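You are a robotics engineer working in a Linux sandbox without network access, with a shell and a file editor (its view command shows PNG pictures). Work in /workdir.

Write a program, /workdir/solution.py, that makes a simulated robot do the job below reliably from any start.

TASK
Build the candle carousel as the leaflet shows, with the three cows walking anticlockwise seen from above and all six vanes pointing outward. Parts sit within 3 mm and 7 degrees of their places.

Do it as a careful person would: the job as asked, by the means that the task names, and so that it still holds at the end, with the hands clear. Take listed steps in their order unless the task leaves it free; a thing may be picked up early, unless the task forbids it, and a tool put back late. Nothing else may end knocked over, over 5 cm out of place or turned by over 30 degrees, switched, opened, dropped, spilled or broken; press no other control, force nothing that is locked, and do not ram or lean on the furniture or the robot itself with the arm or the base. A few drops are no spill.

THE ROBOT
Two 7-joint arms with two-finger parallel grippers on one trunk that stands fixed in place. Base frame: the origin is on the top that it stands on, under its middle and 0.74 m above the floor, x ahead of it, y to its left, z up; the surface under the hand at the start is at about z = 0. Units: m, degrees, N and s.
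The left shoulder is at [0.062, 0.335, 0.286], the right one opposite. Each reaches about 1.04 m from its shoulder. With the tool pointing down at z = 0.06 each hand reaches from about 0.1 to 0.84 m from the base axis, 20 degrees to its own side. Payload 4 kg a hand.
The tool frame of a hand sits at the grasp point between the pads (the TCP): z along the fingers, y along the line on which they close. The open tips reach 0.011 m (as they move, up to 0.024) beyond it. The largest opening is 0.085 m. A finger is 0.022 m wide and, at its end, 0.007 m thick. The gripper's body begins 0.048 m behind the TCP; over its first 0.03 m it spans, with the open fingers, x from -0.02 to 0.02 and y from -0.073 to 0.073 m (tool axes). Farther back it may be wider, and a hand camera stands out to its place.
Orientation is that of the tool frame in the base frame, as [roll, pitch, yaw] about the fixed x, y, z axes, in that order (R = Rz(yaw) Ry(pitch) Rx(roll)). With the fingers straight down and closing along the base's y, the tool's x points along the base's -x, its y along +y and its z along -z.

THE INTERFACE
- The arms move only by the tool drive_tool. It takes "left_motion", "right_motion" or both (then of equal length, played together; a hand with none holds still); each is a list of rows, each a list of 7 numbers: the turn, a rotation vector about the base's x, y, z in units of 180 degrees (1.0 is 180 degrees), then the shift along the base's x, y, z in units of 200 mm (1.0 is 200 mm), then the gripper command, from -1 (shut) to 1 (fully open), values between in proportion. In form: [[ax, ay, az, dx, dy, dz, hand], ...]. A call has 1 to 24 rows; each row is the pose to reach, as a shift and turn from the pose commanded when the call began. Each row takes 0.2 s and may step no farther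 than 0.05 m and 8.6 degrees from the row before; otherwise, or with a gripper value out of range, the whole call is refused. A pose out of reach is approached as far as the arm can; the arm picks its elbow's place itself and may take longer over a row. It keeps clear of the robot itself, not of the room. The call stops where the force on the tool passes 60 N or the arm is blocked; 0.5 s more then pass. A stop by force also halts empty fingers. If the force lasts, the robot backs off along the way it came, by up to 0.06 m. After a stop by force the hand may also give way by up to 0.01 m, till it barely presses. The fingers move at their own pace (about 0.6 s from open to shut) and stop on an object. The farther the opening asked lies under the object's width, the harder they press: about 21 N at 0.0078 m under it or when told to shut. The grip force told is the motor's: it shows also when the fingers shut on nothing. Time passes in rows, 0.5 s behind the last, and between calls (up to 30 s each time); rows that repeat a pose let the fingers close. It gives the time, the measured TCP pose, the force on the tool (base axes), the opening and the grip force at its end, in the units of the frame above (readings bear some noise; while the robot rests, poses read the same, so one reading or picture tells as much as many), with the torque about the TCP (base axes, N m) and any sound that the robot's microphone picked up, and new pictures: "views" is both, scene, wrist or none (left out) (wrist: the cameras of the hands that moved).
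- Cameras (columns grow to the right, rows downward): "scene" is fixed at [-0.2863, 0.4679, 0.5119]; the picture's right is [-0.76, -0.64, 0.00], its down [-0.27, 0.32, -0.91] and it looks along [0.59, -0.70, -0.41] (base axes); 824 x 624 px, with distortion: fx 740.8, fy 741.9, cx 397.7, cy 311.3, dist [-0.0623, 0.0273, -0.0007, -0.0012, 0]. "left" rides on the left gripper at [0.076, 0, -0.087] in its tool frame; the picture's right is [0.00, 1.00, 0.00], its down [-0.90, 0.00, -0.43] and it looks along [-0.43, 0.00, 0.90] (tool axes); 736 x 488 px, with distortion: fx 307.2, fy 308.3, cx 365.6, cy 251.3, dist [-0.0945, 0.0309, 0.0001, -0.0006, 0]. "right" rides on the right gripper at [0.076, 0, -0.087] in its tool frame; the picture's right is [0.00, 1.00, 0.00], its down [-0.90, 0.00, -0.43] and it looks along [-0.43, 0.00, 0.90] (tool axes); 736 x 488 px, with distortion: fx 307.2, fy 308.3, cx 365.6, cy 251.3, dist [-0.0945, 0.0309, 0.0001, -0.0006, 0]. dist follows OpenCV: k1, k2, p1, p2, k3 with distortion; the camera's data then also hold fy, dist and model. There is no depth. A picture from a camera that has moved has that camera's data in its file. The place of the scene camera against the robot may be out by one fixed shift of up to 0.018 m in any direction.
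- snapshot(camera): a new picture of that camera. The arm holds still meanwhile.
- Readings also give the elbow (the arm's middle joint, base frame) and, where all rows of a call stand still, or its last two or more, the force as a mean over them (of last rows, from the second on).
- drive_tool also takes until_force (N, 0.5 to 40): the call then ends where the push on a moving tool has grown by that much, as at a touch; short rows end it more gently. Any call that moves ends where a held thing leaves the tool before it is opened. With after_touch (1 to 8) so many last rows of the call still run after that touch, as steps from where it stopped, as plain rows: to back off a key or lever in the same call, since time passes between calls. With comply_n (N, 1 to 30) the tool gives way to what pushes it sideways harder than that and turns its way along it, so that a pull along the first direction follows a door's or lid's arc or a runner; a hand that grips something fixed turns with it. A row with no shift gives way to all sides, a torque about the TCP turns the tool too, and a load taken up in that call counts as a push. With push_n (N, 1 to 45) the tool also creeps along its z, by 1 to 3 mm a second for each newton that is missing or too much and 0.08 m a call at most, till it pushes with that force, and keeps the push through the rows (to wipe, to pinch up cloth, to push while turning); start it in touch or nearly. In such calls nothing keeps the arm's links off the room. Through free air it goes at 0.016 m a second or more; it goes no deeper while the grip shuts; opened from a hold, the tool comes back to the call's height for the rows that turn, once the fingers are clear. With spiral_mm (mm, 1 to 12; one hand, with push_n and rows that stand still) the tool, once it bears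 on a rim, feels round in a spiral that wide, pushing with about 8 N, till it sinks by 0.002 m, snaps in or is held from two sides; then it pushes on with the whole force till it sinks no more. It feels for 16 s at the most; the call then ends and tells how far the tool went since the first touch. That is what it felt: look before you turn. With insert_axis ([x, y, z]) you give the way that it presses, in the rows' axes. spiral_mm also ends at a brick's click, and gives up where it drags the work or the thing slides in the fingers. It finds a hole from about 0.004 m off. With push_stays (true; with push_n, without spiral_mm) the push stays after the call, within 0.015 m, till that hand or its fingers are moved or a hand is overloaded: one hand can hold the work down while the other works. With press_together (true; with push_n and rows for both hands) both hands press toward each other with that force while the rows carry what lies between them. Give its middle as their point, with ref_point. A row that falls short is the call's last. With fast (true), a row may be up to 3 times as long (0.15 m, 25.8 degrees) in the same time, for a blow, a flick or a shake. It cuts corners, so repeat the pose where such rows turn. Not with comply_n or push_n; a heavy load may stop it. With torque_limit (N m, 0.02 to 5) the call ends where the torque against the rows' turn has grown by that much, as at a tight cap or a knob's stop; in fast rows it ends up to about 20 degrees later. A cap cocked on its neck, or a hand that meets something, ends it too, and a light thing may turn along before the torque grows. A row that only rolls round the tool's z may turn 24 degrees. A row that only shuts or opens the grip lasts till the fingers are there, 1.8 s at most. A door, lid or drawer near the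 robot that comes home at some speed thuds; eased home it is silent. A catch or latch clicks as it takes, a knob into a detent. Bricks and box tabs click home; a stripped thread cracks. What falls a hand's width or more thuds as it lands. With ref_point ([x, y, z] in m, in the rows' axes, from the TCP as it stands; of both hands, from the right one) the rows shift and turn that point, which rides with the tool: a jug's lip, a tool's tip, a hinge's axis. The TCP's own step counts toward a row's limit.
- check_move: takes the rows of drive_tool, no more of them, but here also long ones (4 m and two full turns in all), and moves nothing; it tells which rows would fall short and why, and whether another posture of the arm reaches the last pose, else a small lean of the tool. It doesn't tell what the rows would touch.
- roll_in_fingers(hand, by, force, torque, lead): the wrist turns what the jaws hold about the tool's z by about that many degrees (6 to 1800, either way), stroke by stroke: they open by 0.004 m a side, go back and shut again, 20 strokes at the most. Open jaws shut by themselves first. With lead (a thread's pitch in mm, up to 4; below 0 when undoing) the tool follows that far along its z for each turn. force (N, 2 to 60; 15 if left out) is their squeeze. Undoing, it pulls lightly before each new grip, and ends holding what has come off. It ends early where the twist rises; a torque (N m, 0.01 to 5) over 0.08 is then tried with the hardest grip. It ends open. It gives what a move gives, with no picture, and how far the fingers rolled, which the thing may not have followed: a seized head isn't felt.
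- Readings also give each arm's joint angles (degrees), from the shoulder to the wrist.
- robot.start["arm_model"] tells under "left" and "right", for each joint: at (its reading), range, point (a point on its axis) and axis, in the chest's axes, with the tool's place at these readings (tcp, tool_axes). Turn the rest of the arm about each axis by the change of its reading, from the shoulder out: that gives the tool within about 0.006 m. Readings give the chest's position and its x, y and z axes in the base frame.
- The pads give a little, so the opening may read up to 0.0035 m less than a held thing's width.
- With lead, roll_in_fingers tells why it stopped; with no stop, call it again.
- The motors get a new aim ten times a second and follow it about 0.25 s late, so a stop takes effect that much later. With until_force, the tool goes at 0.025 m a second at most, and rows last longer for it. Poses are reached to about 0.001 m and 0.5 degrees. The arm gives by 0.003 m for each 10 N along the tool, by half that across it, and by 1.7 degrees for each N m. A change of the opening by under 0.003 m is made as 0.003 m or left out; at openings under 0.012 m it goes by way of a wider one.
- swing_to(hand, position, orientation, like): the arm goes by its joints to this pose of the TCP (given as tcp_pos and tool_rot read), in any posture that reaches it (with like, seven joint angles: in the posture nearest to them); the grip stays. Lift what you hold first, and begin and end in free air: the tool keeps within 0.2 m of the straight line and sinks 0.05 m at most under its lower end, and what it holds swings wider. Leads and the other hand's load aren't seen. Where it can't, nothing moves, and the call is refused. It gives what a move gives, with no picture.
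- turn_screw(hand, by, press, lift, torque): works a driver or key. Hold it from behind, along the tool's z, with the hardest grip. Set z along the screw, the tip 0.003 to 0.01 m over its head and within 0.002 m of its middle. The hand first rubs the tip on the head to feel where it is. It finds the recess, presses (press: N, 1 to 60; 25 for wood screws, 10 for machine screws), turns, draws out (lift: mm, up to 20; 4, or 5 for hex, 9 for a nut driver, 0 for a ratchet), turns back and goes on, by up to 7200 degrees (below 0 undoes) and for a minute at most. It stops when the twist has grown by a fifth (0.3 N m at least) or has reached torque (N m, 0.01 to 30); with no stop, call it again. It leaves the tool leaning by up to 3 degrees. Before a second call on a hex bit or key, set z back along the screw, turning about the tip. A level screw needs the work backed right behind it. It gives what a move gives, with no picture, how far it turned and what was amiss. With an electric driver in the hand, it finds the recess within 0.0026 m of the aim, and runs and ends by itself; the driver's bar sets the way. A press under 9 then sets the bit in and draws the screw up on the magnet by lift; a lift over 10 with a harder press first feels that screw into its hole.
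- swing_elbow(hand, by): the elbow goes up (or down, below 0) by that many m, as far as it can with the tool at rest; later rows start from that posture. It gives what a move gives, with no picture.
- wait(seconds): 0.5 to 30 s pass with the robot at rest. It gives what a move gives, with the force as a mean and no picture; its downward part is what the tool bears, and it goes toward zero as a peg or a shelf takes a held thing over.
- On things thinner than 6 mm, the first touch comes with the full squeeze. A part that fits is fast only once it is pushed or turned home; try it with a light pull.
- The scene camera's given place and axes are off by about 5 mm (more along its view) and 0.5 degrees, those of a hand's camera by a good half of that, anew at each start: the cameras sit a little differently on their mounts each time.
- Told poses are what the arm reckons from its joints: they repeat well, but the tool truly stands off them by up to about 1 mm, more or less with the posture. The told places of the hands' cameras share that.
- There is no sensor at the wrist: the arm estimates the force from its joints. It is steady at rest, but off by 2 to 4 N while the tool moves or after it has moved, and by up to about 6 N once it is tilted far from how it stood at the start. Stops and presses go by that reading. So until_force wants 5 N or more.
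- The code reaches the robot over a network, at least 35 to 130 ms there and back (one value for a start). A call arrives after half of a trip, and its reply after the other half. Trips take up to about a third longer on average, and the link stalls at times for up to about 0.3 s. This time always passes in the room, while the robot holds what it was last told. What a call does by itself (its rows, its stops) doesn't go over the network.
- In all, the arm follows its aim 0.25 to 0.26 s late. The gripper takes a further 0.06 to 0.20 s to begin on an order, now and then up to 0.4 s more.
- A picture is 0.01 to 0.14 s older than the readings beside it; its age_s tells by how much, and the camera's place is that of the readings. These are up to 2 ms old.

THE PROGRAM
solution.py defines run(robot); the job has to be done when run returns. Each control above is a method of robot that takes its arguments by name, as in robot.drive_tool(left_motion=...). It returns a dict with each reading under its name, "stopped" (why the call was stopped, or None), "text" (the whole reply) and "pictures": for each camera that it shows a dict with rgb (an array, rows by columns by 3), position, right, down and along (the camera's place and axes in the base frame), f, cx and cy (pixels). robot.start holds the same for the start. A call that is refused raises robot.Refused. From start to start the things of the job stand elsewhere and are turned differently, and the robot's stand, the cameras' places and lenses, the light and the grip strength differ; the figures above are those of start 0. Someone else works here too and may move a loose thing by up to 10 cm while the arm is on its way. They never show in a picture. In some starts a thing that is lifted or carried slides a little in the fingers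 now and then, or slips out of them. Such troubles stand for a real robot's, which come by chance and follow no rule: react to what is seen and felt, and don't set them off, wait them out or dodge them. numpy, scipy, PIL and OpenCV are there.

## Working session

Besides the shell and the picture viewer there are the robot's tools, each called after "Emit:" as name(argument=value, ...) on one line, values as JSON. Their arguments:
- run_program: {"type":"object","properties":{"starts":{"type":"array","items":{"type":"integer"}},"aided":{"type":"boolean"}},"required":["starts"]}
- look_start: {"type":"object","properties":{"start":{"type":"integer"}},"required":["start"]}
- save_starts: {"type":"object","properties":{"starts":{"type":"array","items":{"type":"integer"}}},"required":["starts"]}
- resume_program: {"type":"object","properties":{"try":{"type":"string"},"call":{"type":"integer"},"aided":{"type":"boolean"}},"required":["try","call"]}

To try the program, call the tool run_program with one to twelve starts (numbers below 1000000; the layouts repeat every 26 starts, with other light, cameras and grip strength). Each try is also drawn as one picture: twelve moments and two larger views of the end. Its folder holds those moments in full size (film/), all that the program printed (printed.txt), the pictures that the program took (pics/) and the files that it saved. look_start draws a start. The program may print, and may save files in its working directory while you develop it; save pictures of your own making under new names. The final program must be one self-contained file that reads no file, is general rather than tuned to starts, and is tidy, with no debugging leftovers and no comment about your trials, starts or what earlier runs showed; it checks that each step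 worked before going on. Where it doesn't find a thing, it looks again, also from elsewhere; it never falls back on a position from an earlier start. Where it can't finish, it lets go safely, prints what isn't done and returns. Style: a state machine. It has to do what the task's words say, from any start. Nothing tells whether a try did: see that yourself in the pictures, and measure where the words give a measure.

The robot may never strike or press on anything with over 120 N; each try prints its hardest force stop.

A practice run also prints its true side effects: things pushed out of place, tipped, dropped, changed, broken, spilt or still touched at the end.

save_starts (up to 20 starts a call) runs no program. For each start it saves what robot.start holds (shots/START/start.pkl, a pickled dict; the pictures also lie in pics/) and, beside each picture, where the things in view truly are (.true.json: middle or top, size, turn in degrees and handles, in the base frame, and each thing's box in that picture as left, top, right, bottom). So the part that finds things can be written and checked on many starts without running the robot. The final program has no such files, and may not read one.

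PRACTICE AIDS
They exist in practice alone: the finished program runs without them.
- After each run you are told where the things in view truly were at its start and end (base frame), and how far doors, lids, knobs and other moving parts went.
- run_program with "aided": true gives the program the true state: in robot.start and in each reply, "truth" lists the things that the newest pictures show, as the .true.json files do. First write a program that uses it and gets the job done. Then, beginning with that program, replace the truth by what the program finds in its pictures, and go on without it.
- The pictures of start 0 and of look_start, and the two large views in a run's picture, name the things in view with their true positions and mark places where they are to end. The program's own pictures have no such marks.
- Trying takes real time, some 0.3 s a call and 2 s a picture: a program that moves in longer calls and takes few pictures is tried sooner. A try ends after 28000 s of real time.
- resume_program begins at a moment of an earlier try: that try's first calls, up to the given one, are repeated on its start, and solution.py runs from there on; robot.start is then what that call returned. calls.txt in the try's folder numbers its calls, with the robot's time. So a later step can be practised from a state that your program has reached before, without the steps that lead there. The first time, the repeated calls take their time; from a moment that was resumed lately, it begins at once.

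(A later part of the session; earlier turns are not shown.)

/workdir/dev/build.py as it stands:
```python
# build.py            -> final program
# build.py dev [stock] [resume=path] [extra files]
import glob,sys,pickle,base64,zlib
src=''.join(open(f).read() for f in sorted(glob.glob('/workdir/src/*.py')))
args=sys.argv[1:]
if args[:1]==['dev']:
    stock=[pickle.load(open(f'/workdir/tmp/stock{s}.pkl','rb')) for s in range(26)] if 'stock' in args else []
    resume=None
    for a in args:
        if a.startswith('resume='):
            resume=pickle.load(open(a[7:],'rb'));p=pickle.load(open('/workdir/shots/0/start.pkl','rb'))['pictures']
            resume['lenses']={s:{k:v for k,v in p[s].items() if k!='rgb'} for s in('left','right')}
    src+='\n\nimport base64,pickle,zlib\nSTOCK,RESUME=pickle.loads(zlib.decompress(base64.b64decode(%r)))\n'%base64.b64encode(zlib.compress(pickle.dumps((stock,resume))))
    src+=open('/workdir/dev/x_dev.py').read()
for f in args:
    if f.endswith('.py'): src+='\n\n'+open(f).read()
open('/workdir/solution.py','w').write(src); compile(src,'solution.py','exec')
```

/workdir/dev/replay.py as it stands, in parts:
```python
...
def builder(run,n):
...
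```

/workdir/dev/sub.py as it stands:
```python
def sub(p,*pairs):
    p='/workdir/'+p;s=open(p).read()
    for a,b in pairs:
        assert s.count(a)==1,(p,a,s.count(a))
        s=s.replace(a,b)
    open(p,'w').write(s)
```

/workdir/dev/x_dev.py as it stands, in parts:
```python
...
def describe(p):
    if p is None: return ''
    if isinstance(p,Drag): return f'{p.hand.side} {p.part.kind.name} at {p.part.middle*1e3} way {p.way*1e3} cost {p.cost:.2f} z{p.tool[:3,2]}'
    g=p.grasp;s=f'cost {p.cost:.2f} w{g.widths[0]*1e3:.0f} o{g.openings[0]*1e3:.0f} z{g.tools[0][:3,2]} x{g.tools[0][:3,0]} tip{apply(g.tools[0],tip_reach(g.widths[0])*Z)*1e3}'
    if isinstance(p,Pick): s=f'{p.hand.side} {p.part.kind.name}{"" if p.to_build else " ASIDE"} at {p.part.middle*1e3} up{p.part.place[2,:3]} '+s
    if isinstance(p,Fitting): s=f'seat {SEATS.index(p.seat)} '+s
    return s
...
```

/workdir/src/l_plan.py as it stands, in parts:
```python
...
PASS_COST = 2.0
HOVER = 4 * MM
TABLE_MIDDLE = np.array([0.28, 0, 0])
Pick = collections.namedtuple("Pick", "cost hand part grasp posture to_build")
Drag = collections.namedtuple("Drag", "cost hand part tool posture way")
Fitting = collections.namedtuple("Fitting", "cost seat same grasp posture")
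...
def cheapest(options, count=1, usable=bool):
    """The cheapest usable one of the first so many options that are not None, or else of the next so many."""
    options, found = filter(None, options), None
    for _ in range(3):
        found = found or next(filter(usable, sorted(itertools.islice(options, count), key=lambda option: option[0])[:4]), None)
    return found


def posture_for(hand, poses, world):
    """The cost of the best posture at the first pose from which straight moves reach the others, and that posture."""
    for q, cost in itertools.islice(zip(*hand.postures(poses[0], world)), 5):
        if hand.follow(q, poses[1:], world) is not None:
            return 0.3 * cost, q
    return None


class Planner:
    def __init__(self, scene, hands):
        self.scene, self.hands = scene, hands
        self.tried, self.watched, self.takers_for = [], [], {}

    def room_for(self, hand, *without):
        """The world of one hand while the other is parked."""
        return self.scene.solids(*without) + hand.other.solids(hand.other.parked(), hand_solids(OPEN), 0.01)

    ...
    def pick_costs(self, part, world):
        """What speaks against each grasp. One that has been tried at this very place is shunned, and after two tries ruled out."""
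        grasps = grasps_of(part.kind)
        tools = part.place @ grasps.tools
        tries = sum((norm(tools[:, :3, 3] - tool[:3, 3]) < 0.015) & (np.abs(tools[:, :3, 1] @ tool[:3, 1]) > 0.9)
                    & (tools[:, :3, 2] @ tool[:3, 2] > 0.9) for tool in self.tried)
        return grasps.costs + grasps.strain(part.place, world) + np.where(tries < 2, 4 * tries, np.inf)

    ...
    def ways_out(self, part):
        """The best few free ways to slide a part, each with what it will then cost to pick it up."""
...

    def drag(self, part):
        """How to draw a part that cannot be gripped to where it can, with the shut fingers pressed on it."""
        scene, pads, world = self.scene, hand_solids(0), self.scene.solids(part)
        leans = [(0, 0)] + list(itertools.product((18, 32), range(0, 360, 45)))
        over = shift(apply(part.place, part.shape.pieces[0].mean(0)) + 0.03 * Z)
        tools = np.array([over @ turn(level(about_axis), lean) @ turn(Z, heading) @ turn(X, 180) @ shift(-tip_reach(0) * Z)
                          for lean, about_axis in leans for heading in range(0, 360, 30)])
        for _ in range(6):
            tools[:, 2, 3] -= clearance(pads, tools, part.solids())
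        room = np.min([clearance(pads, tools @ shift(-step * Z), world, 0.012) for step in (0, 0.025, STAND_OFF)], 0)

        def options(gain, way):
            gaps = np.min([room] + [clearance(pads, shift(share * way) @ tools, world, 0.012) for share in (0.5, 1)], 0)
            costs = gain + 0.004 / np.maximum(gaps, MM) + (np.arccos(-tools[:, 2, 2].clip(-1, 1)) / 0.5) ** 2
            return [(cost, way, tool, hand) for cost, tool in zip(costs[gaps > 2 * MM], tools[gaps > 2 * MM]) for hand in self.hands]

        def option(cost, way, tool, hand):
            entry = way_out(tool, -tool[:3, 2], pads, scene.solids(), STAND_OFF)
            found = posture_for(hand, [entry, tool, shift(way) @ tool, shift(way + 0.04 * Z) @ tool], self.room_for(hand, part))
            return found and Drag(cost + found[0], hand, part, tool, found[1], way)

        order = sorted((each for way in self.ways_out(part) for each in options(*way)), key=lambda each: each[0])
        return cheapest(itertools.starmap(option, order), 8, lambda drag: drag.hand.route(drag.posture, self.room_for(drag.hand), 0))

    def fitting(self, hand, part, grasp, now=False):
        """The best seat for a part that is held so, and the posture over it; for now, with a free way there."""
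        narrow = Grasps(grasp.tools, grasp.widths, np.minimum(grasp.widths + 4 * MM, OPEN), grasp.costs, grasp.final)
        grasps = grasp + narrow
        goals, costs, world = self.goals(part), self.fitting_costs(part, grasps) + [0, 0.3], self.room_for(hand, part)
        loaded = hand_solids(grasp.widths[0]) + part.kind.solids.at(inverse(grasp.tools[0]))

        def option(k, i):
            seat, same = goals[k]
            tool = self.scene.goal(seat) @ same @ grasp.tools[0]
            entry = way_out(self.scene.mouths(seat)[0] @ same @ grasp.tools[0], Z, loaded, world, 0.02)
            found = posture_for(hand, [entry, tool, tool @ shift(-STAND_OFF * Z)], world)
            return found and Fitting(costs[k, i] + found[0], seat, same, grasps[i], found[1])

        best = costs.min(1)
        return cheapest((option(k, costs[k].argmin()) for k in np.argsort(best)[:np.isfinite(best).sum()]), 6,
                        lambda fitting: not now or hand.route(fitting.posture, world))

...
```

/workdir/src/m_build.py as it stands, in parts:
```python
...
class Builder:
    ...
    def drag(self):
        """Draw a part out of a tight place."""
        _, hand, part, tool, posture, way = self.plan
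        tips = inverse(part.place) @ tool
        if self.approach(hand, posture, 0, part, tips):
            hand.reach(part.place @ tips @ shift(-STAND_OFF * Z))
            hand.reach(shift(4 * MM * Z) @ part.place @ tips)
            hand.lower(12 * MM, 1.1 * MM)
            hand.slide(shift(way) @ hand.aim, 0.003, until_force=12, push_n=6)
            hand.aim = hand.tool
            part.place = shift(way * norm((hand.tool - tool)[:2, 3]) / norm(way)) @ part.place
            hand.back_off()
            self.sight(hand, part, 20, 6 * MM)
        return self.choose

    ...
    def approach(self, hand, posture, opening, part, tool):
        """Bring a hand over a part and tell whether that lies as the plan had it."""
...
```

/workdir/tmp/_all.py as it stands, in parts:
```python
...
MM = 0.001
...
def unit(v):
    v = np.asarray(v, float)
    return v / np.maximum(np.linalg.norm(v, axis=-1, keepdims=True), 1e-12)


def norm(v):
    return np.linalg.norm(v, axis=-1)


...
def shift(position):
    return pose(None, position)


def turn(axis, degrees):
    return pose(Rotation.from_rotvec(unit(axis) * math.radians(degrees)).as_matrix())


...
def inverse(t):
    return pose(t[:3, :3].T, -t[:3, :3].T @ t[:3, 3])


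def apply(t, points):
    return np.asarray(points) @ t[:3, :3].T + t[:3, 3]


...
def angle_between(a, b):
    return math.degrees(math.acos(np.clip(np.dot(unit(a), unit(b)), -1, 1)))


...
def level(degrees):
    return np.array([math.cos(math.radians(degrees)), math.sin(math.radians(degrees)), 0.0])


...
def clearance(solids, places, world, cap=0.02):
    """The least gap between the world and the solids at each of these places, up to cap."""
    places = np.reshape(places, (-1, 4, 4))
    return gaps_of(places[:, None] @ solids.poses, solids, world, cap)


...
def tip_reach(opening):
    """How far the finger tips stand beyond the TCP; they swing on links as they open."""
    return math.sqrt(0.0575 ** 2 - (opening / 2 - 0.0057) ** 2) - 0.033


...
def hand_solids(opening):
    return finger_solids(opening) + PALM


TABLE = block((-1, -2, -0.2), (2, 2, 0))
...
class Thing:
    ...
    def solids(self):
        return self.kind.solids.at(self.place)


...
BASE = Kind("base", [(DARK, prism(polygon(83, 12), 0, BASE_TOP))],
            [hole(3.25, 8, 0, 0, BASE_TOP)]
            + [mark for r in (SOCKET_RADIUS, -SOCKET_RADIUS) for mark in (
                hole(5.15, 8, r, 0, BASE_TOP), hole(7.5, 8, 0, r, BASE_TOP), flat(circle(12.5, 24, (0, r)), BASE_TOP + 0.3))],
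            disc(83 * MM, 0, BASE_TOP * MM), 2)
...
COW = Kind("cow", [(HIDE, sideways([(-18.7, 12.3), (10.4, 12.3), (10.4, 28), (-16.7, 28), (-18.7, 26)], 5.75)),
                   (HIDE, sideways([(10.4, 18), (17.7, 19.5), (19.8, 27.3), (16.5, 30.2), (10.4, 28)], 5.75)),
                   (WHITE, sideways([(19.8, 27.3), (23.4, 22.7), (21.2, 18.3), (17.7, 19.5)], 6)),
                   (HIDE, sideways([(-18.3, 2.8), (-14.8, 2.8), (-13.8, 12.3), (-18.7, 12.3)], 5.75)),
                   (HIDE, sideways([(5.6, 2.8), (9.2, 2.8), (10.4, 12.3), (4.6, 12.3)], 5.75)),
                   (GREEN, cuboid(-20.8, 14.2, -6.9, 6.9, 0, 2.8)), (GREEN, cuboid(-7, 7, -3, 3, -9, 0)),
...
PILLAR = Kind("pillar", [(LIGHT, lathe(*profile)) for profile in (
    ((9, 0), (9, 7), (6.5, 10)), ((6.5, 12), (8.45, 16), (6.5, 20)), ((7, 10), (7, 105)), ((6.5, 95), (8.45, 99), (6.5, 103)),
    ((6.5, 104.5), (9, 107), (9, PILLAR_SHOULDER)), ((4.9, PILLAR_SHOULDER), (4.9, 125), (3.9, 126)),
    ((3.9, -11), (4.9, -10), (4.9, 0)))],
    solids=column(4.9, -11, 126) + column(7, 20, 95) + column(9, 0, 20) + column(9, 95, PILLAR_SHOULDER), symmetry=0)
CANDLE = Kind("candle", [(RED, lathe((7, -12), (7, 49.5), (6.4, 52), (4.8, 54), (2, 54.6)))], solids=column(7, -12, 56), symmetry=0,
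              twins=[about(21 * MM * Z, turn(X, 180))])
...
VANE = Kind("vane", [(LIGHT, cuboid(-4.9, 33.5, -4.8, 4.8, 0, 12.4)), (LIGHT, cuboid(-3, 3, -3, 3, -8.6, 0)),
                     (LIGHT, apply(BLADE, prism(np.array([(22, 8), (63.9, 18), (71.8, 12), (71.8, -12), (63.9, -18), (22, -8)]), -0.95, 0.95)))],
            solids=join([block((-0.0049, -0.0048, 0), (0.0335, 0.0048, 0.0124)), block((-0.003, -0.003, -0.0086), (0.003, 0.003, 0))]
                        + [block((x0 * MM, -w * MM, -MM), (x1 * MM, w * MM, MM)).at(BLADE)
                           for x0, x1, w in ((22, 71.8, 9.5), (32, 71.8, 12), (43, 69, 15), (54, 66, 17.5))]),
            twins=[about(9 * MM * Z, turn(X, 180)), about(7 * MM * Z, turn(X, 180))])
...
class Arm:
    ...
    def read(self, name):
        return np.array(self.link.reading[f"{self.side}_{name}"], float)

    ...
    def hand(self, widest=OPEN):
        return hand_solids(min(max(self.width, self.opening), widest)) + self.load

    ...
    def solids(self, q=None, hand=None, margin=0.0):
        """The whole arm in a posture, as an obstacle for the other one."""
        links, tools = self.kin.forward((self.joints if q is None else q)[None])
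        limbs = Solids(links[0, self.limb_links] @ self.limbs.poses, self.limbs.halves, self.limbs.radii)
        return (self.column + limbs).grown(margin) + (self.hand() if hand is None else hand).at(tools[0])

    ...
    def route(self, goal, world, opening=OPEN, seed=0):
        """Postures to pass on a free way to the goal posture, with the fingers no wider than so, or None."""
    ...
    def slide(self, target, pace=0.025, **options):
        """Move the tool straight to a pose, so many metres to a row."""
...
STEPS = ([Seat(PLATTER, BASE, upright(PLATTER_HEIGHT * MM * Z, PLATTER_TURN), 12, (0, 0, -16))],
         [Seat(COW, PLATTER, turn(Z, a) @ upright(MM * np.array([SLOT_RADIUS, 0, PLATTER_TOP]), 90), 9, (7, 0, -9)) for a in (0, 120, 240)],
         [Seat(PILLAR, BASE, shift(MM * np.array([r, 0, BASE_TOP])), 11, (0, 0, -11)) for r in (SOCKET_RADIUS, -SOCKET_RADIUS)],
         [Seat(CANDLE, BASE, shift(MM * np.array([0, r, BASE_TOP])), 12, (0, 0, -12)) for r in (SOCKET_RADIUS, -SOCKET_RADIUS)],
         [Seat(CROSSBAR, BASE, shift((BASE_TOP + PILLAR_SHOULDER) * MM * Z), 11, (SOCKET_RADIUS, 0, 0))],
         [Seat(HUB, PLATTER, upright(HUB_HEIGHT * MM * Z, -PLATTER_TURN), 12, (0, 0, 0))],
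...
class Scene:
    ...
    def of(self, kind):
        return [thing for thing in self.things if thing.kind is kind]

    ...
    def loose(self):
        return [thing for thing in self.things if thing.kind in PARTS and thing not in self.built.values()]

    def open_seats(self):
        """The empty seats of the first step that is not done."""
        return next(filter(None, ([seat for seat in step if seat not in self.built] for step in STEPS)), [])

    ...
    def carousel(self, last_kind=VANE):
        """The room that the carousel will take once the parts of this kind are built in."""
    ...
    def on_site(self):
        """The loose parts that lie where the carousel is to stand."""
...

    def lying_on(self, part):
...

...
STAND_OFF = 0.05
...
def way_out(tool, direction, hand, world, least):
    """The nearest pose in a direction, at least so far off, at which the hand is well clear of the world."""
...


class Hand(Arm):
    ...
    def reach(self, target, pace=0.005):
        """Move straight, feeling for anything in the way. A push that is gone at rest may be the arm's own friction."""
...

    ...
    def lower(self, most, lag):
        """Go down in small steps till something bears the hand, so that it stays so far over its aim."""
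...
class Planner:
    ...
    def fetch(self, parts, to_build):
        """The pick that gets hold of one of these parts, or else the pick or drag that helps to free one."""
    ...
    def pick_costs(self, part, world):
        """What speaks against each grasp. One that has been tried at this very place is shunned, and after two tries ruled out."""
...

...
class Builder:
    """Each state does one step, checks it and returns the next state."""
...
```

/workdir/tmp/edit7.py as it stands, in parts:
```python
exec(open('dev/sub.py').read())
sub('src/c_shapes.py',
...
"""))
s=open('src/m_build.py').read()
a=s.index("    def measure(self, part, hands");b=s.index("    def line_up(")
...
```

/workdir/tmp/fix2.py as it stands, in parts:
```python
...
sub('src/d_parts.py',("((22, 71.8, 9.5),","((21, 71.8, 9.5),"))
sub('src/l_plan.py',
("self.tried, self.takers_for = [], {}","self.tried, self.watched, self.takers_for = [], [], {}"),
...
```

```bash
cd /workdir && python3 - <<'E'
exec(open('dev/sub.py').read())
s=open('src/l_plan.py').read()
a=s.index('    def drag(self, part):');b=s.index('    def fitting(self, hand')
new='''    def drag(self, part):
        """How to draw a part that cannot be gripped to where it can, with the shut fingers behind it or else pressed on it."""
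        scene, pads, world = self.scene, hand_solids(0), self.scene.solids(part)
        leans = [(0, 0)] + list(itertools.product((18, 32), range(0, 360, 45)))
        tips = np.array([turn(level(about_axis), lean) @ turn(Z, heading) @ turn(X, 180) @ shift(-tip_reach(0) * Z)
                         for lean, about_axis in leans for heading in range(0, 360, 30)])

        def closing_in(tools, direction, solids, gap):
            for _ in range(8):
                tools[:, :3, 3] += np.outer(clearance(pads, tools, solids, 0.05) - gap, direction)
            return tools

        body, underside = apply(part.place, part.shape.pieces[0].mean(0)), clearance(part.kind.solids, part.place, TABLE, 1)[0]
        on_top = closing_in(shift(body + 0.03 * Z) @ tips, -Z, part.solids(), 0)
        low = closing_in(shift((body + part.middle) / 2) @ tips, -Z, TABLE, max(underside, 0) + RAKE_GAP)

        def options(gain, way, tools, pressed):
            coming = [clearance(pads, tools @ shift(-step * Z), world if pressed else scene.solids(), 0.012) for step in (0, 0.01, 0.025, STAND_OFF)]
            gaps = np.min(coming + [clearance(pads, shift(share * way) @ tools, world, 0.012) for share in (0.25, 0.5, 0.75, 1)], 0)
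            costs = (gain + 3 * pressed + 0.004 / np.maximum(gaps, MM) + (np.arccos(-tools[:, 2, 2].clip(-1, 1)) / 0.5) ** 2
                     + 4 * repeats(tools, self.dragged))
            return [(cost, way, tool, hand, pressed) for cost, tool in zip(costs[gaps > 2 * MM], tools[gaps > 2 * MM]) for hand in self.hands]

        def option(cost, way, tool, hand, pressed):
            entry = way_out(tool, -tool[:3, 2], pads, scene.solids(), STAND_OFF)
            found = posture_for(hand, [entry, tool, shift(way) @ tool, shift(way + 0.04 * Z) @ tool], self.room_for(hand, part))
            return found and Drag(cost + found[0], hand, part, tool, found[1], way, pressed)

        order = []
        for gain, way in self.ways_out(part):
            behind = closing_in(shift(-0.06 * unit(way)) @ low, unit(way), part.solids(), RAKE_GAP)
            behind = behind[clearance(pads, shift(3 * RAKE_GAP * unit(way)) @ behind, part.solids()) < 0]
            order += options(gain, way, on_top, True) + options(gain, way + RAKE_GAP * unit(way), behind, False)
        order.sort(key=lambda each: each[0])
        return cheapest(itertools.starmap(option, order), 8, lambda drag: drag.hand.route(drag.posture, self.room_for(drag.hand), 0))

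'''
open('src/l_plan.py','w').write(s[:a]+new+s[b:])
sub('src/l_plan.py',
('HOVER = 4 * MM\n','HOVER, RAKE_GAP = 4 * MM, 3 * MM\n'),
('"cost hand part tool posture way"','"cost hand part tool posture way pressed"'),
('self.tried, self.watched, self.takers_for = [], [], {}','self.tried, self.dragged, self.watched, self.takers_for = [], [], [], {}'),
('''        tools = part.place @ grasps.tools
        tries = sum((norm(tools[:, :3, 3] - tool[:3, 3]) < 0.015) & (np.abs(tools[:, :3, 1] @ tool[:3, 1]) > 0.9)
                    & (tools[:, :3, 2] @ tool[:3, 2] > 0.9) for tool in self.tried)
''','''        tries = repeats(part.place @ grasps.tools, self.tried)
'''),
('''class Planner:''','''def repeats(tools, earlier):
    """For each pose of the tool, how many of the earlier ones were much the same."""
    return sum((norm(tools[:, :3, 3] - tool[:3, 3]) < 0.015) & (np.abs(tools[:, :3, 1] @ tool[:3, 1]) > 0.9)
               & (tools[:, :3, 2] @ tool[:3, 2] > 0.9) for tool in earlier)


class Planner:'''))
sub('src/m_build.py',
('''        _, hand, part, tool, posture, way = self.plan
        tips = inverse(part.place) @ tool
        if self.approach(hand, posture, 0, part, tips):
            hand.reach(part.place @ tips @ shift(-STAND_OFF * Z))
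            hand.reach(shift(4 * MM * Z) @ part.place @ tips)
            hand.lower(12 * MM, 1.1 * MM)
            hand.slide(shift(way) @ hand.aim, 0.003, until_force=12, push_n=6)
            hand.aim = hand.tool
''','''        _, hand, part, tool, posture, way, pressed = self.plan
        middle = part.middle
        if self.approach(hand, posture, 0, part, inverse(part.place) @ tool):
            tool, press = shift((part.middle - middle) * [1, 1, pressed]) @ tool, {}
            self.planner.dragged.append(tool)
            hand.reach(tool @ shift(-STAND_OFF * Z))
            hand.reach(shift(4 * MM * Z) @ tool)
            if pressed:
                press["push_n"] = max(6 - float(hand.read("wrist_force") @ tool[:3, 2]), 1)
            hand.lower((12 if pressed else 4) * MM, 1.1 * MM)
            hand.slide(shift(way) @ hand.aim, 0.004, until_force=12, **press)
            hand.aim = hand.tool
'''))
E
cat > tmp/t_d.py <<'E'
exec(open('/workdir/dev/replay.py').read())
import time
for run,n in [('020_start108',1193),('018_start56',1130)]:
    b=builder(run,n);sc=b.scene;print('wall',sc.wall)
    part=[p for p in sc.loose() if p.kind is VANE][0];print(part.middle*1e3,part.place[2,:3])
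    print([(round(g,1),w*1e3) for g,w in b.planner.ways_out(part)])
    for k in range(4):
        t=time.time();d=b.planner.drag(part);print(describe(d),d and d.pressed,d and apply(d.tool,tip_reach(0)*Z)*1e3,f'{time.time()-t:.0f}s')
        b.planner.dragged.append(d.tool)
E
export OPENBLAS_NUM_THREADS=1; timeout 550 python3 tmp/t_d.py
```

```text
wall -0.4939999999999999
[ 213.04 -443.61    7.34] [-0.19 -0.7   0.69]
[(np.float64(10.0), array([-38.3 ,  32.14,   0.  ])), (np.float64(10.4), array([-12.5 ,  21.65,   0.  ])), (np.float64(10.5), array([-19.15,  16.07,   0.  ])), (np.float64(10.5), array([19.15, 16.07,  0.  ]))]
left vane at [ 213.04 -443.61    7.34] way [-40.6   34.07   0.  ] cost 12.92 z[-0.   -0.53 -0.85] False [ 254.74 -481.56    6.97] 12s
left vane at [ 213.04 -443.61    7.34] way [-40.6   34.07   0.  ] cost 12.93 z[-0.   -0.53 -0.85] False [ 249.75 -477.37    9.36] 12s
left vane at [ 213.04 -443.61    7.34] way [-40.6   34.07   0.  ] cost 12.94 z[ 0.   -0.53 -0.85] False [ 251.23 -478.62   10.04] 12s
left vane at [ 213.04 -443.61    7.34] way [-40.6   34.07   0.  ] cost 13.03 z[ 0.   -0.53 -0.85] False [ 255.06 -481.83    8.83] 12s
wall -0.4969999999999999
[ 212.98 -446.37    3.84] [-0.11 -0.72  0.69]
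[(np.float64(12.5), array([ 4.34, 24.62,  0.  ])), (np.float64(12.5), array([-4.34, 24.62,  0.  ])), (np.float64(12.5), array([12.5 , 21.65,  0.  ])), (np.float64(12.6), array([-12.5 ,  21.65,   0.  ]))]
left vane at [ 212.98 -446.37    3.84] way [ 4.86 27.57  0.  ] cost 15.50 z[-0.37 -0.37 -0.85] False [ 199.85 -468.09    9.66] 7s
left vane at [ 212.98 -446.37    3.84] way [ 4.86 27.57  0.  ] cost 15.50 z[-0.37 -0.37 -0.85] False [ 200.11 -466.63    8.35] 7s
left vane at [ 212.98 -446.37    3.84] way [14.   24.25  0.  ] cost 15.48 z[-0.37 -0.37 -0.85] False [ 191.36 -464.91    9.66] 7s
left vane at [ 212.98 -446.37    3.84] way [14.   24.25  0.  ] cost 15.49 z[-0.37 -0.37 -0.85] False [ 192.58 -462.8     9.93] 7s
```

```bash
cd /workdir && grep -n "RAKE_GAP\|dragged\|pressed" src/*.py | cut -c1-150 && sed -n 1191,1195p runs/020_start108/calls.txt && sed -n 1128,1132p runs/018_start56/calls.txt && sed -n 1384,1390p runs/022_start134/calls.txt
cat > tmp/x_rake.py <<'E'
DEV_TROUBLES=6;STEPLOG=False
_drag=Builder.drag
def drag(self):
    p=self.plan;before=p.part.middle
    try: return _drag(self)
    finally: print('DRAG',p.part.kind.name,'pressed' if p.pressed else 'rake','from',before*1e3,'way',p.way*1e3,'moved',(p.part.middle-before)*1e3,'up',p.part.place[2,:3])
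Builder.drag=drag
_examine=Builder.examine
def examine(self):
    _examine(self);print('PICKED at',self.link.reading['clock'],'picks',self.picks)
Builder.examine=examine
E
python3 dev/build.py dev tmp/x_rake.py resume=runs/020_start108/state1193.pkl
```

```text
src/l_plan.py:6:HOVER, RAKE_GAP = 4 * MM, 3 * MM
src/l_plan.py:9:Drag = collections.namedtuple("Drag", "cost hand part tool posture way pressed")
src/l_plan.py:40:        self.tried, self.dragged, self.watched, self.takers_for = [], [], [], {}
src/l_plan.py:171:        """How to draw a part that cannot be gripped to where it can, with the shut fingers behind it or else pressed on it."""
src/l_plan.py:184:        low = closing_in(shift((body + part.middle) / 2) @ tips, -Z, TABLE, max(underside, 0) + RAKE_GAP)
src/l_plan.py:186:        def options(gain, way, tools, pressed):
src/l_plan.py:187:            coming = [clearance(pads, tools @ shift(-step * Z), world if pressed else scene.solids(), 0.012) for step in (0, 0.01, 0
src/l_plan.py:189:            costs = (gain + 3 * pressed + 0.004 / np.maximum(gaps, MM) + (np.arccos(-tools[:, 2, 2].clip(-1, 1)) / 0.5) ** 2
src/l_plan.py:190:                     + 4 * repeats(tools, self.dragged))
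src/l_plan.py:191:            return [(cost, way, tool, hand, pressed) for cost, tool in zip(costs[gaps > 2 * MM], tools[gaps > 2 * MM]) for hand in s
src/l_plan.py:193:        def option(cost, way, tool, hand, pressed):
src/l_plan.py:196:            return found and Drag(cost + found[0], hand, part, tool, found[1], way, pressed)
src/l_plan.py:200:            behind = closing_in(shift(-0.06 * unit(way)) @ low, unit(way), part.solids(), RAKE_GAP)
src/l_plan.py:201:            behind = behind[clearance(pads, shift(3 * RAKE_GAP * unit(way)) @ behind, part.solids()) < 0]
src/l_plan.py:202:            order += options(gain, way, on_top, True) + options(gain, way + RAKE_GAP * unit(way), behind, False)
src/m_build.py:73:        _, hand, part, tool, posture, way, pressed = self.plan
src/m_build.py:76:            tool, press = shift((part.middle - middle) * [1, 1, pressed]) @ tool, {}
src/m_build.py:77:            self.planner.dragged.append(tool)
src/m_build.py:80:            if pressed:
src/m_build.py:82:            hand.lower((12 if pressed else 4) * MM, 1.1 * MM)
1191 2066.2 s drive_tool
1192 2066.3 s snapshot
1193 2066.4 s snapshot
1194 2084.9 s swing_to
1195 2087.0 s swing_to
1128 1862.2 s drive_tool
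1129 1862.2 s snapshot
1130 1862.4 s snapshot
1131 1891.1 s swing_to
1132 1893.2 s swing_to
1384 2230.7 s swing_to
1385 2232.6 s swing_to
1386 2234.7 s swing_to
1387 2236.6 s swing_to
1388 2238.2 s drive_tool
1389 2238.3 s snapshot
1390 2250.7 s drive_tool
```

Emit:
resume_program(try="020_start108", call=1193)

```text
start 108: the program ran to its end; ended at 2149 s after 33 calls; force stops 0; side effects: mill vane is still touched; picture: runs/023_start108/film.png
truly, at the start (base frame, m): carousel base middle [0.232, -0.13, 0.009], turned -90.0 degrees; carousel platter middle [0.171, 0.128, 0.083], turned 139.0 degrees; wooden cow middle [0.13, -0.234, 0.007], turned -51.0 degrees; wooden cow middle [0.152, -0.278, 0.02], turned -28.0 degrees; wooden cow middle [0.307, -0.236, 0.007], turned 78.0 degrees; carousel pillar middle [0.39, -0.344, 0.082], turned -100.0 degrees; carousel pillar middle [0.38, -0.4, 0.082], turned -100.0 degrees; carousel candle middle [0.297, -0.369, 0.045], turned -91.0 degrees; carousel crossbar middle [0.303, 0.14, 0.006], turned -107.0 degrees; carousel hub middle [0.08, -0.143, 0.013], turned -141.0 degrees; carousel vane middle [0.413, 0.151, 0.01], turned 164.0 degrees; carousel vane middle [0.304, 0.139, 0.017], turned -1.0 degrees; carousel vane middle [0.33, 0.097, 0.023], turned -17.0 degrees; carousel vane middle [0.393, -0.097, 0.029], turned 0.0 degrees; carousel vane middle [0.302, -0.034, 0.01], turned -12.0 degrees; carousel vane middle [0.212, -0.444, 0.007], turned -24.0 degrees
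truly, at the end (base frame, m): carousel base middle [0.232, -0.13, 0.009], turned -90.0 degrees; carousel platter middle [0.232, -0.13, 0.087], turned 89.0 degrees; wooden cow middle [0.217, -0.157, 0.044], turned -31.0 degrees; wooden cow middle [0.263, -0.13, 0.044], turned 89.0 degrees; wooden cow middle [0.217, -0.104, 0.044], turned -151.0 degrees; carousel pillar middle [0.232, -0.061, 0.076], turned -129.0 degrees; carousel candle middle [0.301, -0.13, 0.039], turned 176.0 degrees; carousel pillar middle [0.232, -0.199, 0.076], turned 80.0 degrees; carousel candle middle [0.163, -0.13, 0.039], turned 27.0 degrees; carousel crossbar middle [0.232, -0.13, 0.139], turned -90.0 degrees; carousel hub middle [0.232, -0.13, 0.167], turned -90.0 degrees; carousel vane middle [0.232, -0.182, 0.185], turned -90.0 degrees; carousel vane middle [0.232, -0.076, 0.181], turned 90.0 degrees; carousel vane middle [0.278, -0.102, 0.182], turned 30.0 degrees; carousel vane middle [0.186, -0.103, 0.182], turned 150.0 degrees; carousel vane middle [0.321, 0.078, 0.009], turned 77.0 degrees
DRAG vane rake from [ 213.04 -443.61    7.34] way [-40.6   34.07   0.  ] moved [-44.11  30.1    3.57] up [-0.3  -0.78  0.55]
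PICKED at 2149.3 picks 3
built 15 troubles 0 calls 1226 real 1705 MB 242
```

```bash
cd /workdir && cut -c1-220 runs/023_start108/log.txt | head -30; python3 dev/build.py dev tmp/x_rake.py resume=runs/018_start56/state1130.pkl
```

```text
[1193 2063s 1603r] CHOOSE 
[1193 2063s 1627r] DRAG left vane at [ 213.04 -443.61    7.34] way [-40.6   34.07   0.  ] cost 12.92 z[-0.   -0.53 -0.85]
[1200 2098s 1651r]   sight vane (-1.4 -0.3 1.2 / -0.5 1.7 -1.0) s0.85/c0.80 s0.76/c0.76 s0.76/c0.77
[1209 2112s 1662r]   sight vane (-1.8 -7.7 1.5 / -7.7 5.0 4.1) s0.87/c0.72 s0.79/c0.75 s0.85/c0.69
[1209 2112s 1662r] CHOOSE 
[1209 2112s 1668r] PICK right vane at [ 168.93 -413.51   10.91] up[-0.3  -0.78  0.55] cost 12.91 w15 o29 z[-0.26  0.55 -0.79] x[ 0.97  0.15 -0.21] tip[4.32 3.28 1.51]
[1215 2129s 1683r]   sight vane (3.0 6.0 -7.8 / 5.3 -9.8 -4.9) s0.75/c0.60 s0.52/c0.49 s0.45/c0.45
[1215 2129s 1683r] CHOOSE 
[1215 2129s 1684r] PICK left vane at [ 168.98 -414.15    7.34] up[-0.13 -0.74  0.66] cost 12.80 w77 o85 z[ 0.    0.5  -0.87] x[0.   0.87 0.5 ] tip[33.45 -7.54  3.42]
[1221 2143s 1696r]   sight vane (1.2 0.1 0.9 / 0.8 0.8 -0.1) s0.84/c0.98 s0.72/c0.98 s0.72/c0.98
[1225 2149s 1700r] EXAMINE 
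[1226 2149s 1701r]   measure 1 vane (0.4 -0.8 -0.1 / -1.6 -0.5 -0.0) s0.73/c0.97
[1226 2149s 1705r] END 15
```

```bash
cd /workdir && grep DRAG runs/0{17,19,20}*/log.txt | cut -c6-170; sed -n '/^class Seat/,/def find_room/p' src/i_scene.py
```

```text
017_start27/log.txt:[350 622s 794r] DRAG left cow at [ 326.4  -172.33    7.99] way [25.  0.  0.] cost 5.64 z[ 0.  0. -1.]
017_start27/log.txt:[367 650s 830r] DRAG left cow at [ 349.74 -171.6     6.69] way [19.15 16.07  0.  ] cost 4.82 z[ 0.  0. -1.]
017_start27/log.txt:[378 666s 848r] DRAG left cow at [ 350.34 -171.      7.19] way [19.15 16.07  0.  ] cost 5.17 z[ 0.  0. -1.]
017_start37/log.txt:[245 449s 676r] DRAG right cow at [ 389.6  -372.37   19.64] way [-25.   0.   0.] cost 5.74 z[ 0. -0. -1.]
017_start42/log.txt:[70 166s 306r] DRAG left vane at [ 384.95 -120.24   18.43] way [  4.34 -24.62   0.  ] cost 3.79 z[ 0. -0. -1.]
019_start86/log.txt:[51 130s 389r] DRAG left vane at [374.66  54.08   7.62] way [-23.49  -8.55   0.  ] cost 3.46 z[-0.  0. -1.]
019_start87/log.txt:[1441 2697s 3155r] DRAG right vane at [ 379.54 -111.39   12.8 ] way [-25.  -43.3   0. ] cost 4.54 z[-0.22  0.22 -0.95]
019_start94/log.txt:[73 189s 418r] DRAG left vane at [ 383.39 -119.33   18.55] way [  4.34 -24.62   0.  ] cost 4.00 z[ 0. -0. -1.]
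020_start108/log.txt:[1193 2066s 2715r] DRAG left vane at [ 213.04 -443.61    7.34] way [-38.3   32.14   0.  ] cost 11.36 z[-0.22 -0.22 -0.95]
020_start119/log.txt:[1071 1740s 2426r] DRAG left vane at [ 165.48 -207.59   11.18] way [-8.68 49.24  0.  ] cost 4.13 z[ 0.  0. -1.]
020_start122/log.txt:[272 535s 850r] DRAG right cow at [ 558.24 -378.29    8.22] way [-38.3   32.14   0.  ] cost 7.26 z[ 0.22 -0.22 -0.95]
020_start122/log.txt:[1171 2040s 2718r] DRAG right vane at [471.57  47.59  12.21] way [15.63 88.63  0.  ] cost 5.14 z[ 0. -0. -1.]
020_start122/log.txt:[1241 2213s 2843r] DRAG left vane at [471.53  47.6   11.42] way [15.63 88.63  0.  ] cost 4.98 z[ 0. -0. -1.]
020_start125/log.txt:[77 194s 422r] DRAG left vane at [ 361.55 -154.95    8.97] way [-19.15 -16.07   0.  ] cost 4.11 z[ 0.  0. -1.]
020_start125/log.txt:[539 985s 1256r] DRAG left vane at [ 362.37 -153.93   10.22] way [-19.15 -16.07   0.  ] cost 3.79 z[ 0. -0. -1.]
020_start125/log.txt:[554 1012s 1280r] DRAG left vane at [ 361.15 -155.43    9.87] way [-19.15 -16.07   0.  ] cost 3.71 z[ 0. -0. -1.]
020_start125/log.txt:[568 1031s 1313r] DRAG left vane at [ 359.1  -156.3     7.81] way [-19.15 -16.07   0.  ] cost 4.34 z[ 0. -0. -1.]
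020_start125/log.txt:[582 1052s 1340r] DRAG left vane at [ 360.4  -155.04    8.31] way [-19.15 -16.07   0.  ] cost 4.28 z[ 0. -0. -1.]
020_start125/log.txt:[817 1633s 1900r] DRAG left vane at [ 363.16 -151.05    9.78] way [-12.5  -21.65   0.  ] cost 4.03 z[-0.  0. -1.]
class Seat:
    """Where a part belongs on the part that carries it, how far it slides in to get there, and the
    outermost point of it that has to meet a hole or a peg."""

    def __init__(self, kind, parent, offset, depth, corner):
        self.kind, self.parent, self.offset, self.depth = kind, parent, offset, depth * MM
        self.corners = MM * np.array(corner) * [[1, 1, 1], [-1, -1, 1]]


PLATTER_HEIGHT, HUB_HEIGHT, PLATTER_TURN = 23.6, 130, 30
STEPS = ([Seat(PLATTER, BASE, upright(PLATTER_HEIGHT * MM * Z, PLATTER_TURN), 12, (0, 0, -16))],
         [Seat(COW, PLATTER, turn(Z, a) @ upright(MM * np.array([SLOT_RADIUS, 0, PLATTER_TOP]), 90), 9, (7, 0, -9)) for a in (0, 120, 240)],
         [Seat(PILLAR, BASE, shift(MM * np.array([r, 0, BASE_TOP])), 11, (0, 0, -11)) for r in (SOCKET_RADIUS, -SOCKET_RADIUS)],
         [Seat(CANDLE, BASE, shift(MM * np.array([0, r, BASE_TOP])), 12, (0, 0, -12)) for r in (SOCKET_RADIUS, -SOCKET_RADIUS)],
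         [Seat(CROSSBAR, BASE, shift((BASE_TOP + PILLAR_SHOULDER) * MM * Z), 11, (SOCKET_RADIUS, 0, 0))],
         [Seat(HUB, PLATTER, upright(HUB_HEIGHT * MM * Z, -PLATTER_TURN), 12, (0, 0, 0))],
         [Seat(VANE, HUB, turn(Z, a) @ shift(MM * np.array([VANE_RADIUS, 0, HUB_TOP])), 8.6, (3, 3, -8.6)) for a in range(0, 360, 60)])
PARTS = {step[0].kind: len(step) for step in STEPS}
SEARCH_ORDER = (BASE, RACK, CANDLE_TRAY, PILLAR_TRAY, PLATTER, PILLAR, HUB, CANDLE, CROSSBAR, FRAME, STAND, COW, VANE)
SITE = disc(0.081, (BASE_TOP + 1) * MM, 0.2)


def same_places(kind):
    """The turns of a part after which it sits in its seat just as well."""
    count = {PLATTER: 6}.get(kind, kind.symmetry or 12)
    middle = {PILLAR: PILLAR_SHOULDER / 2, CROSSBAR: 6}.get(kind)
    flips = [np.eye(4)] + ([about(middle * MM * Z, turn(X, 180))] if middle else [])
    return [turn(Z, 360 * k / count) @ flip for flip in flips for k in range(count)]


class Scene:
    def __init__(self):
        self.things, self.built, self.wall = [], {}, -0.44

    def of(self, kind):
        return [thing for thing in self.things if thing.kind is kind]

    def others(self, *without):
        return [thing for thing in self.things if thing not in without]

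    def loose(self):
        return [thing for thing in self.things if thing.kind in PARTS and thing not in self.built.values()]

    def open_seats(self):
        """The empty seats of the first step that is not done."""
        return next(filter(None, ([seat for seat in step if seat not in self.built] for step in STEPS)), [])

    def parent(self, seat):
        return self.of(seat.parent)[0]

    def goal(self, seat):
        return self.parent(seat).place @ seat.offset

    def mouths(self, seat):
        """The places on its way in at which a part meets a hole or a peg. The crossbar first meets the spindle."""
        goal = self.goal(seat)
        spindle = [pose(goal[:3, :3], apply(self.of(PLATTER)[0].place, SPINDLE_TOP * MM * Z))] if seat.kind is CROSSBAR else []
        return spindle + [goal @ shift(seat.depth * Z)]

    def sits(self, part, seat):
        """Whether a part is home in a seat, within the play that it has there. Those that can spin may be turned anyhow."""
        goal, spins = self.goal(seat), part.kind in (PLATTER, HUB, PILLAR, CANDLE)
        misses = [inverse(goal) @ part.place @ inverse(same) for same in same_places(seat.kind)]
        return part.kind is seat.kind and any(
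            abs(miss[2, 3]) < 2.5 * MM and norm(miss[:3, 3]) < 4 * MM
            and (angle_between(Z, miss[:3, 2]) < 6 if spins else difference(np.eye(4), miss)[1] < 11) for miss in misses)

    def spun(self, rotor):
        """By how many degrees the platter or the hub stands turned from how the leaflet shows it."""
        on_base = inverse(self.of(BASE)[0].place) @ rotor.place
        return wrapped(heading(on_base[:, 0]) - PLATTER_TURN * (rotor.kind is PLATTER), 60)

    def riders(self, thing, kinds=PARTS):
        """The parts of these kinds that are built on a thing."""
        return [part for seat, part in self.built.items() if seat.parent is thing.kind and seat.kind in kinds]

    def laden(self, rotor):
        """The platter or the hub as one thing with its cows or vanes, stood squarely on the base's axis."""
        pieces = [(colour, apply(inverse(rotor.place) @ part.place, points))
                  for part in (rotor, *self.riders(rotor, (COW, VANE))) for colour, points in zip(part.shape.colours, part.shape.pieces)]
        base, height = self.of(BASE)[0].place, (PLATTER_HEIGHT + HUB_HEIGHT * (rotor.kind is HUB)) * MM
        return Thing(Kind(rotor.kind.name, pieces, rotor.shape.marks), base @ upright(height * Z, heading((inverse(base) @ rotor.place)[:, 0])))

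    def carousel(self, last_kind=VANE):
        """The room that the carousel will take once the parts of this kind are built in."""
        places, solids = {BASE: self.of(BASE)[0].place}, []
        for seat in itertools.chain(*STEPS):
            if last_kind not in places or seat.kind is last_kind:
                places[seat.kind] = places[seat.parent] @ seat.offset
                solids.append(seat.kind.solids.at(places[seat.kind]))
        return join(solids)

    def carry_along(self, thing, old_place, *without):
        """A thing has been found moved: so has all that is built on it."""
        for rider in self.riders(thing):
            if rider not in without:
                before, rider.place = rider.place, thing.place @ inverse(old_place) @ rider.place
                self.carry_along(rider, before)

    def on_site(self):
        """The loose parts that lie where the carousel is to stand."""
        site = SITE.at(self.of(BASE)[0].place)
        return [part for part in self.loose() if clearance(part.kind.solids, part.place, site)[0] < 0]

    def lying_on(self, part):
        lifted = [shift(height * Z) @ part.place for height in np.arange(0.006, 0.04, 0.004)]
        return [other for other in self.loose() if other is not part and other.middle[2] > part.place[2, 3] - 0.03
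                and clearance(part.kind.solids, lifted, other.solids()).min() < -1.5 * MM]

    def room(self):
        """What stands round the work top: the robot's trunk, the walls, and the bounds of what has been seen."""
        back = min([thing.place[0, 3] for thing in self.of(LEAFLET)] + [0.51]) + 0.165
        return join([TRUNK, block((-1, self.wall - 0.2, 0), (1, self.wall, 2)), block((back, -1, 0), (1, 1, 2)),
                     block((-1, 0.66, 0), (1, 1, 2)), block((-1, -1, 0), (-0.32, 1, 2)), block((-1, -1, 1.05), (1, 1, 2))])

    def solids(self, *without):
        return join([TABLE, self.room()] + [thing.solids() for thing in self.others(*without)])

    def find_room(self, views):
```

```bash
cd /workdir && cat > tmp/x_rake2.py <<'E'
DEV_TROUBLES=8;STEPLOG=False
_drag=Builder.drag;_choose=Builder.choose;_examine=Builder.examine;_mode=[None];_done=[];_room=Scene.room;_extra=[]
def drag(self):
    p=self.plan;before=p.part.middle;n=len(self.planner.dragged)
    try: return _drag(self)
    finally: print('DRAG',p.part.kind.name,'pressed' if p.pressed else 'rake',f'lean {angle_between(-Z,p.tool[:3,2]):.0f}','from',(before*1e3).round(),'way',(p.way[:2]*1e3).round(),'moved',((p.part.middle-before)*1e3).round(),'' if len(self.planner.dragged)>n else 'NOT DONE')
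def choose(self):
    sc=self.scene
    if _mode[0] is None:
        _mode[0]=4 if norm(sc.of(BASE)[0].place[:2,3]-[.232,-.13])<.01 and min(p.middle[1] for p in sc.of(VANE))<-.43 else 0
        if _mode[0]==4:
            _extra.append(sc.carousel())
            for st in STEPS:
                if st[0].kind not in (PILLAR,CANDLE): st.clear()
            sc.on_site=lambda:[p for p in Scene.on_site(sc) if p.middle[2]>0.017 and p.kind is VANE][:0]
            self.planner.hemmed_in=lambda p:False
    if _mode[0]==4:
        if sc.open_seats(): return _choose(self)
        sc.room=lambda:_room(sc)+_extra[0];_mode[0]=5
    if _mode[0]==5:
        self.picks+=1
        if self.picks>25: print('GAVE UP');return None
        self.plan=self.planner.fetch([min(sc.of(VANE),key=lambda p:p.middle[1])],False);self.setbacks=0
        if not self.plan: print('NO PLAN');return None
        return self.drag if isinstance(self.plan,Drag) else self.pick
    if len(_done)>=6: return None
    low=[p for p in sc.loose() if p.kind in (VANE,COW) and p.middle[2]<0.019 and not sc.lying_on(p) and all(norm(p.middle-m)>.06 for m in _done)]
    for p in sorted(low,key=lambda p:-self.planner.pick_costs(p,sc.solids(p)).min()):
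        self.plan=self.planner.drag(p);_done.append(p.middle+(self.plan.way/2 if self.plan else 0));self.setbacks=0
        if self.plan: return self.drag
        print('no drag for',p.kind.name,p.middle*1e3)
def examine(self):
    r=_examine(self)
    if _mode[0]==5: print('PICKED at',self.link.reading['clock'],'picks',self.picks);return None
    return r
Builder.drag,Builder.choose,Builder.examine=drag,choose,examine
E
python3 dev/build.py dev tmp/x_rake2.py
```

```text
(no output)
```

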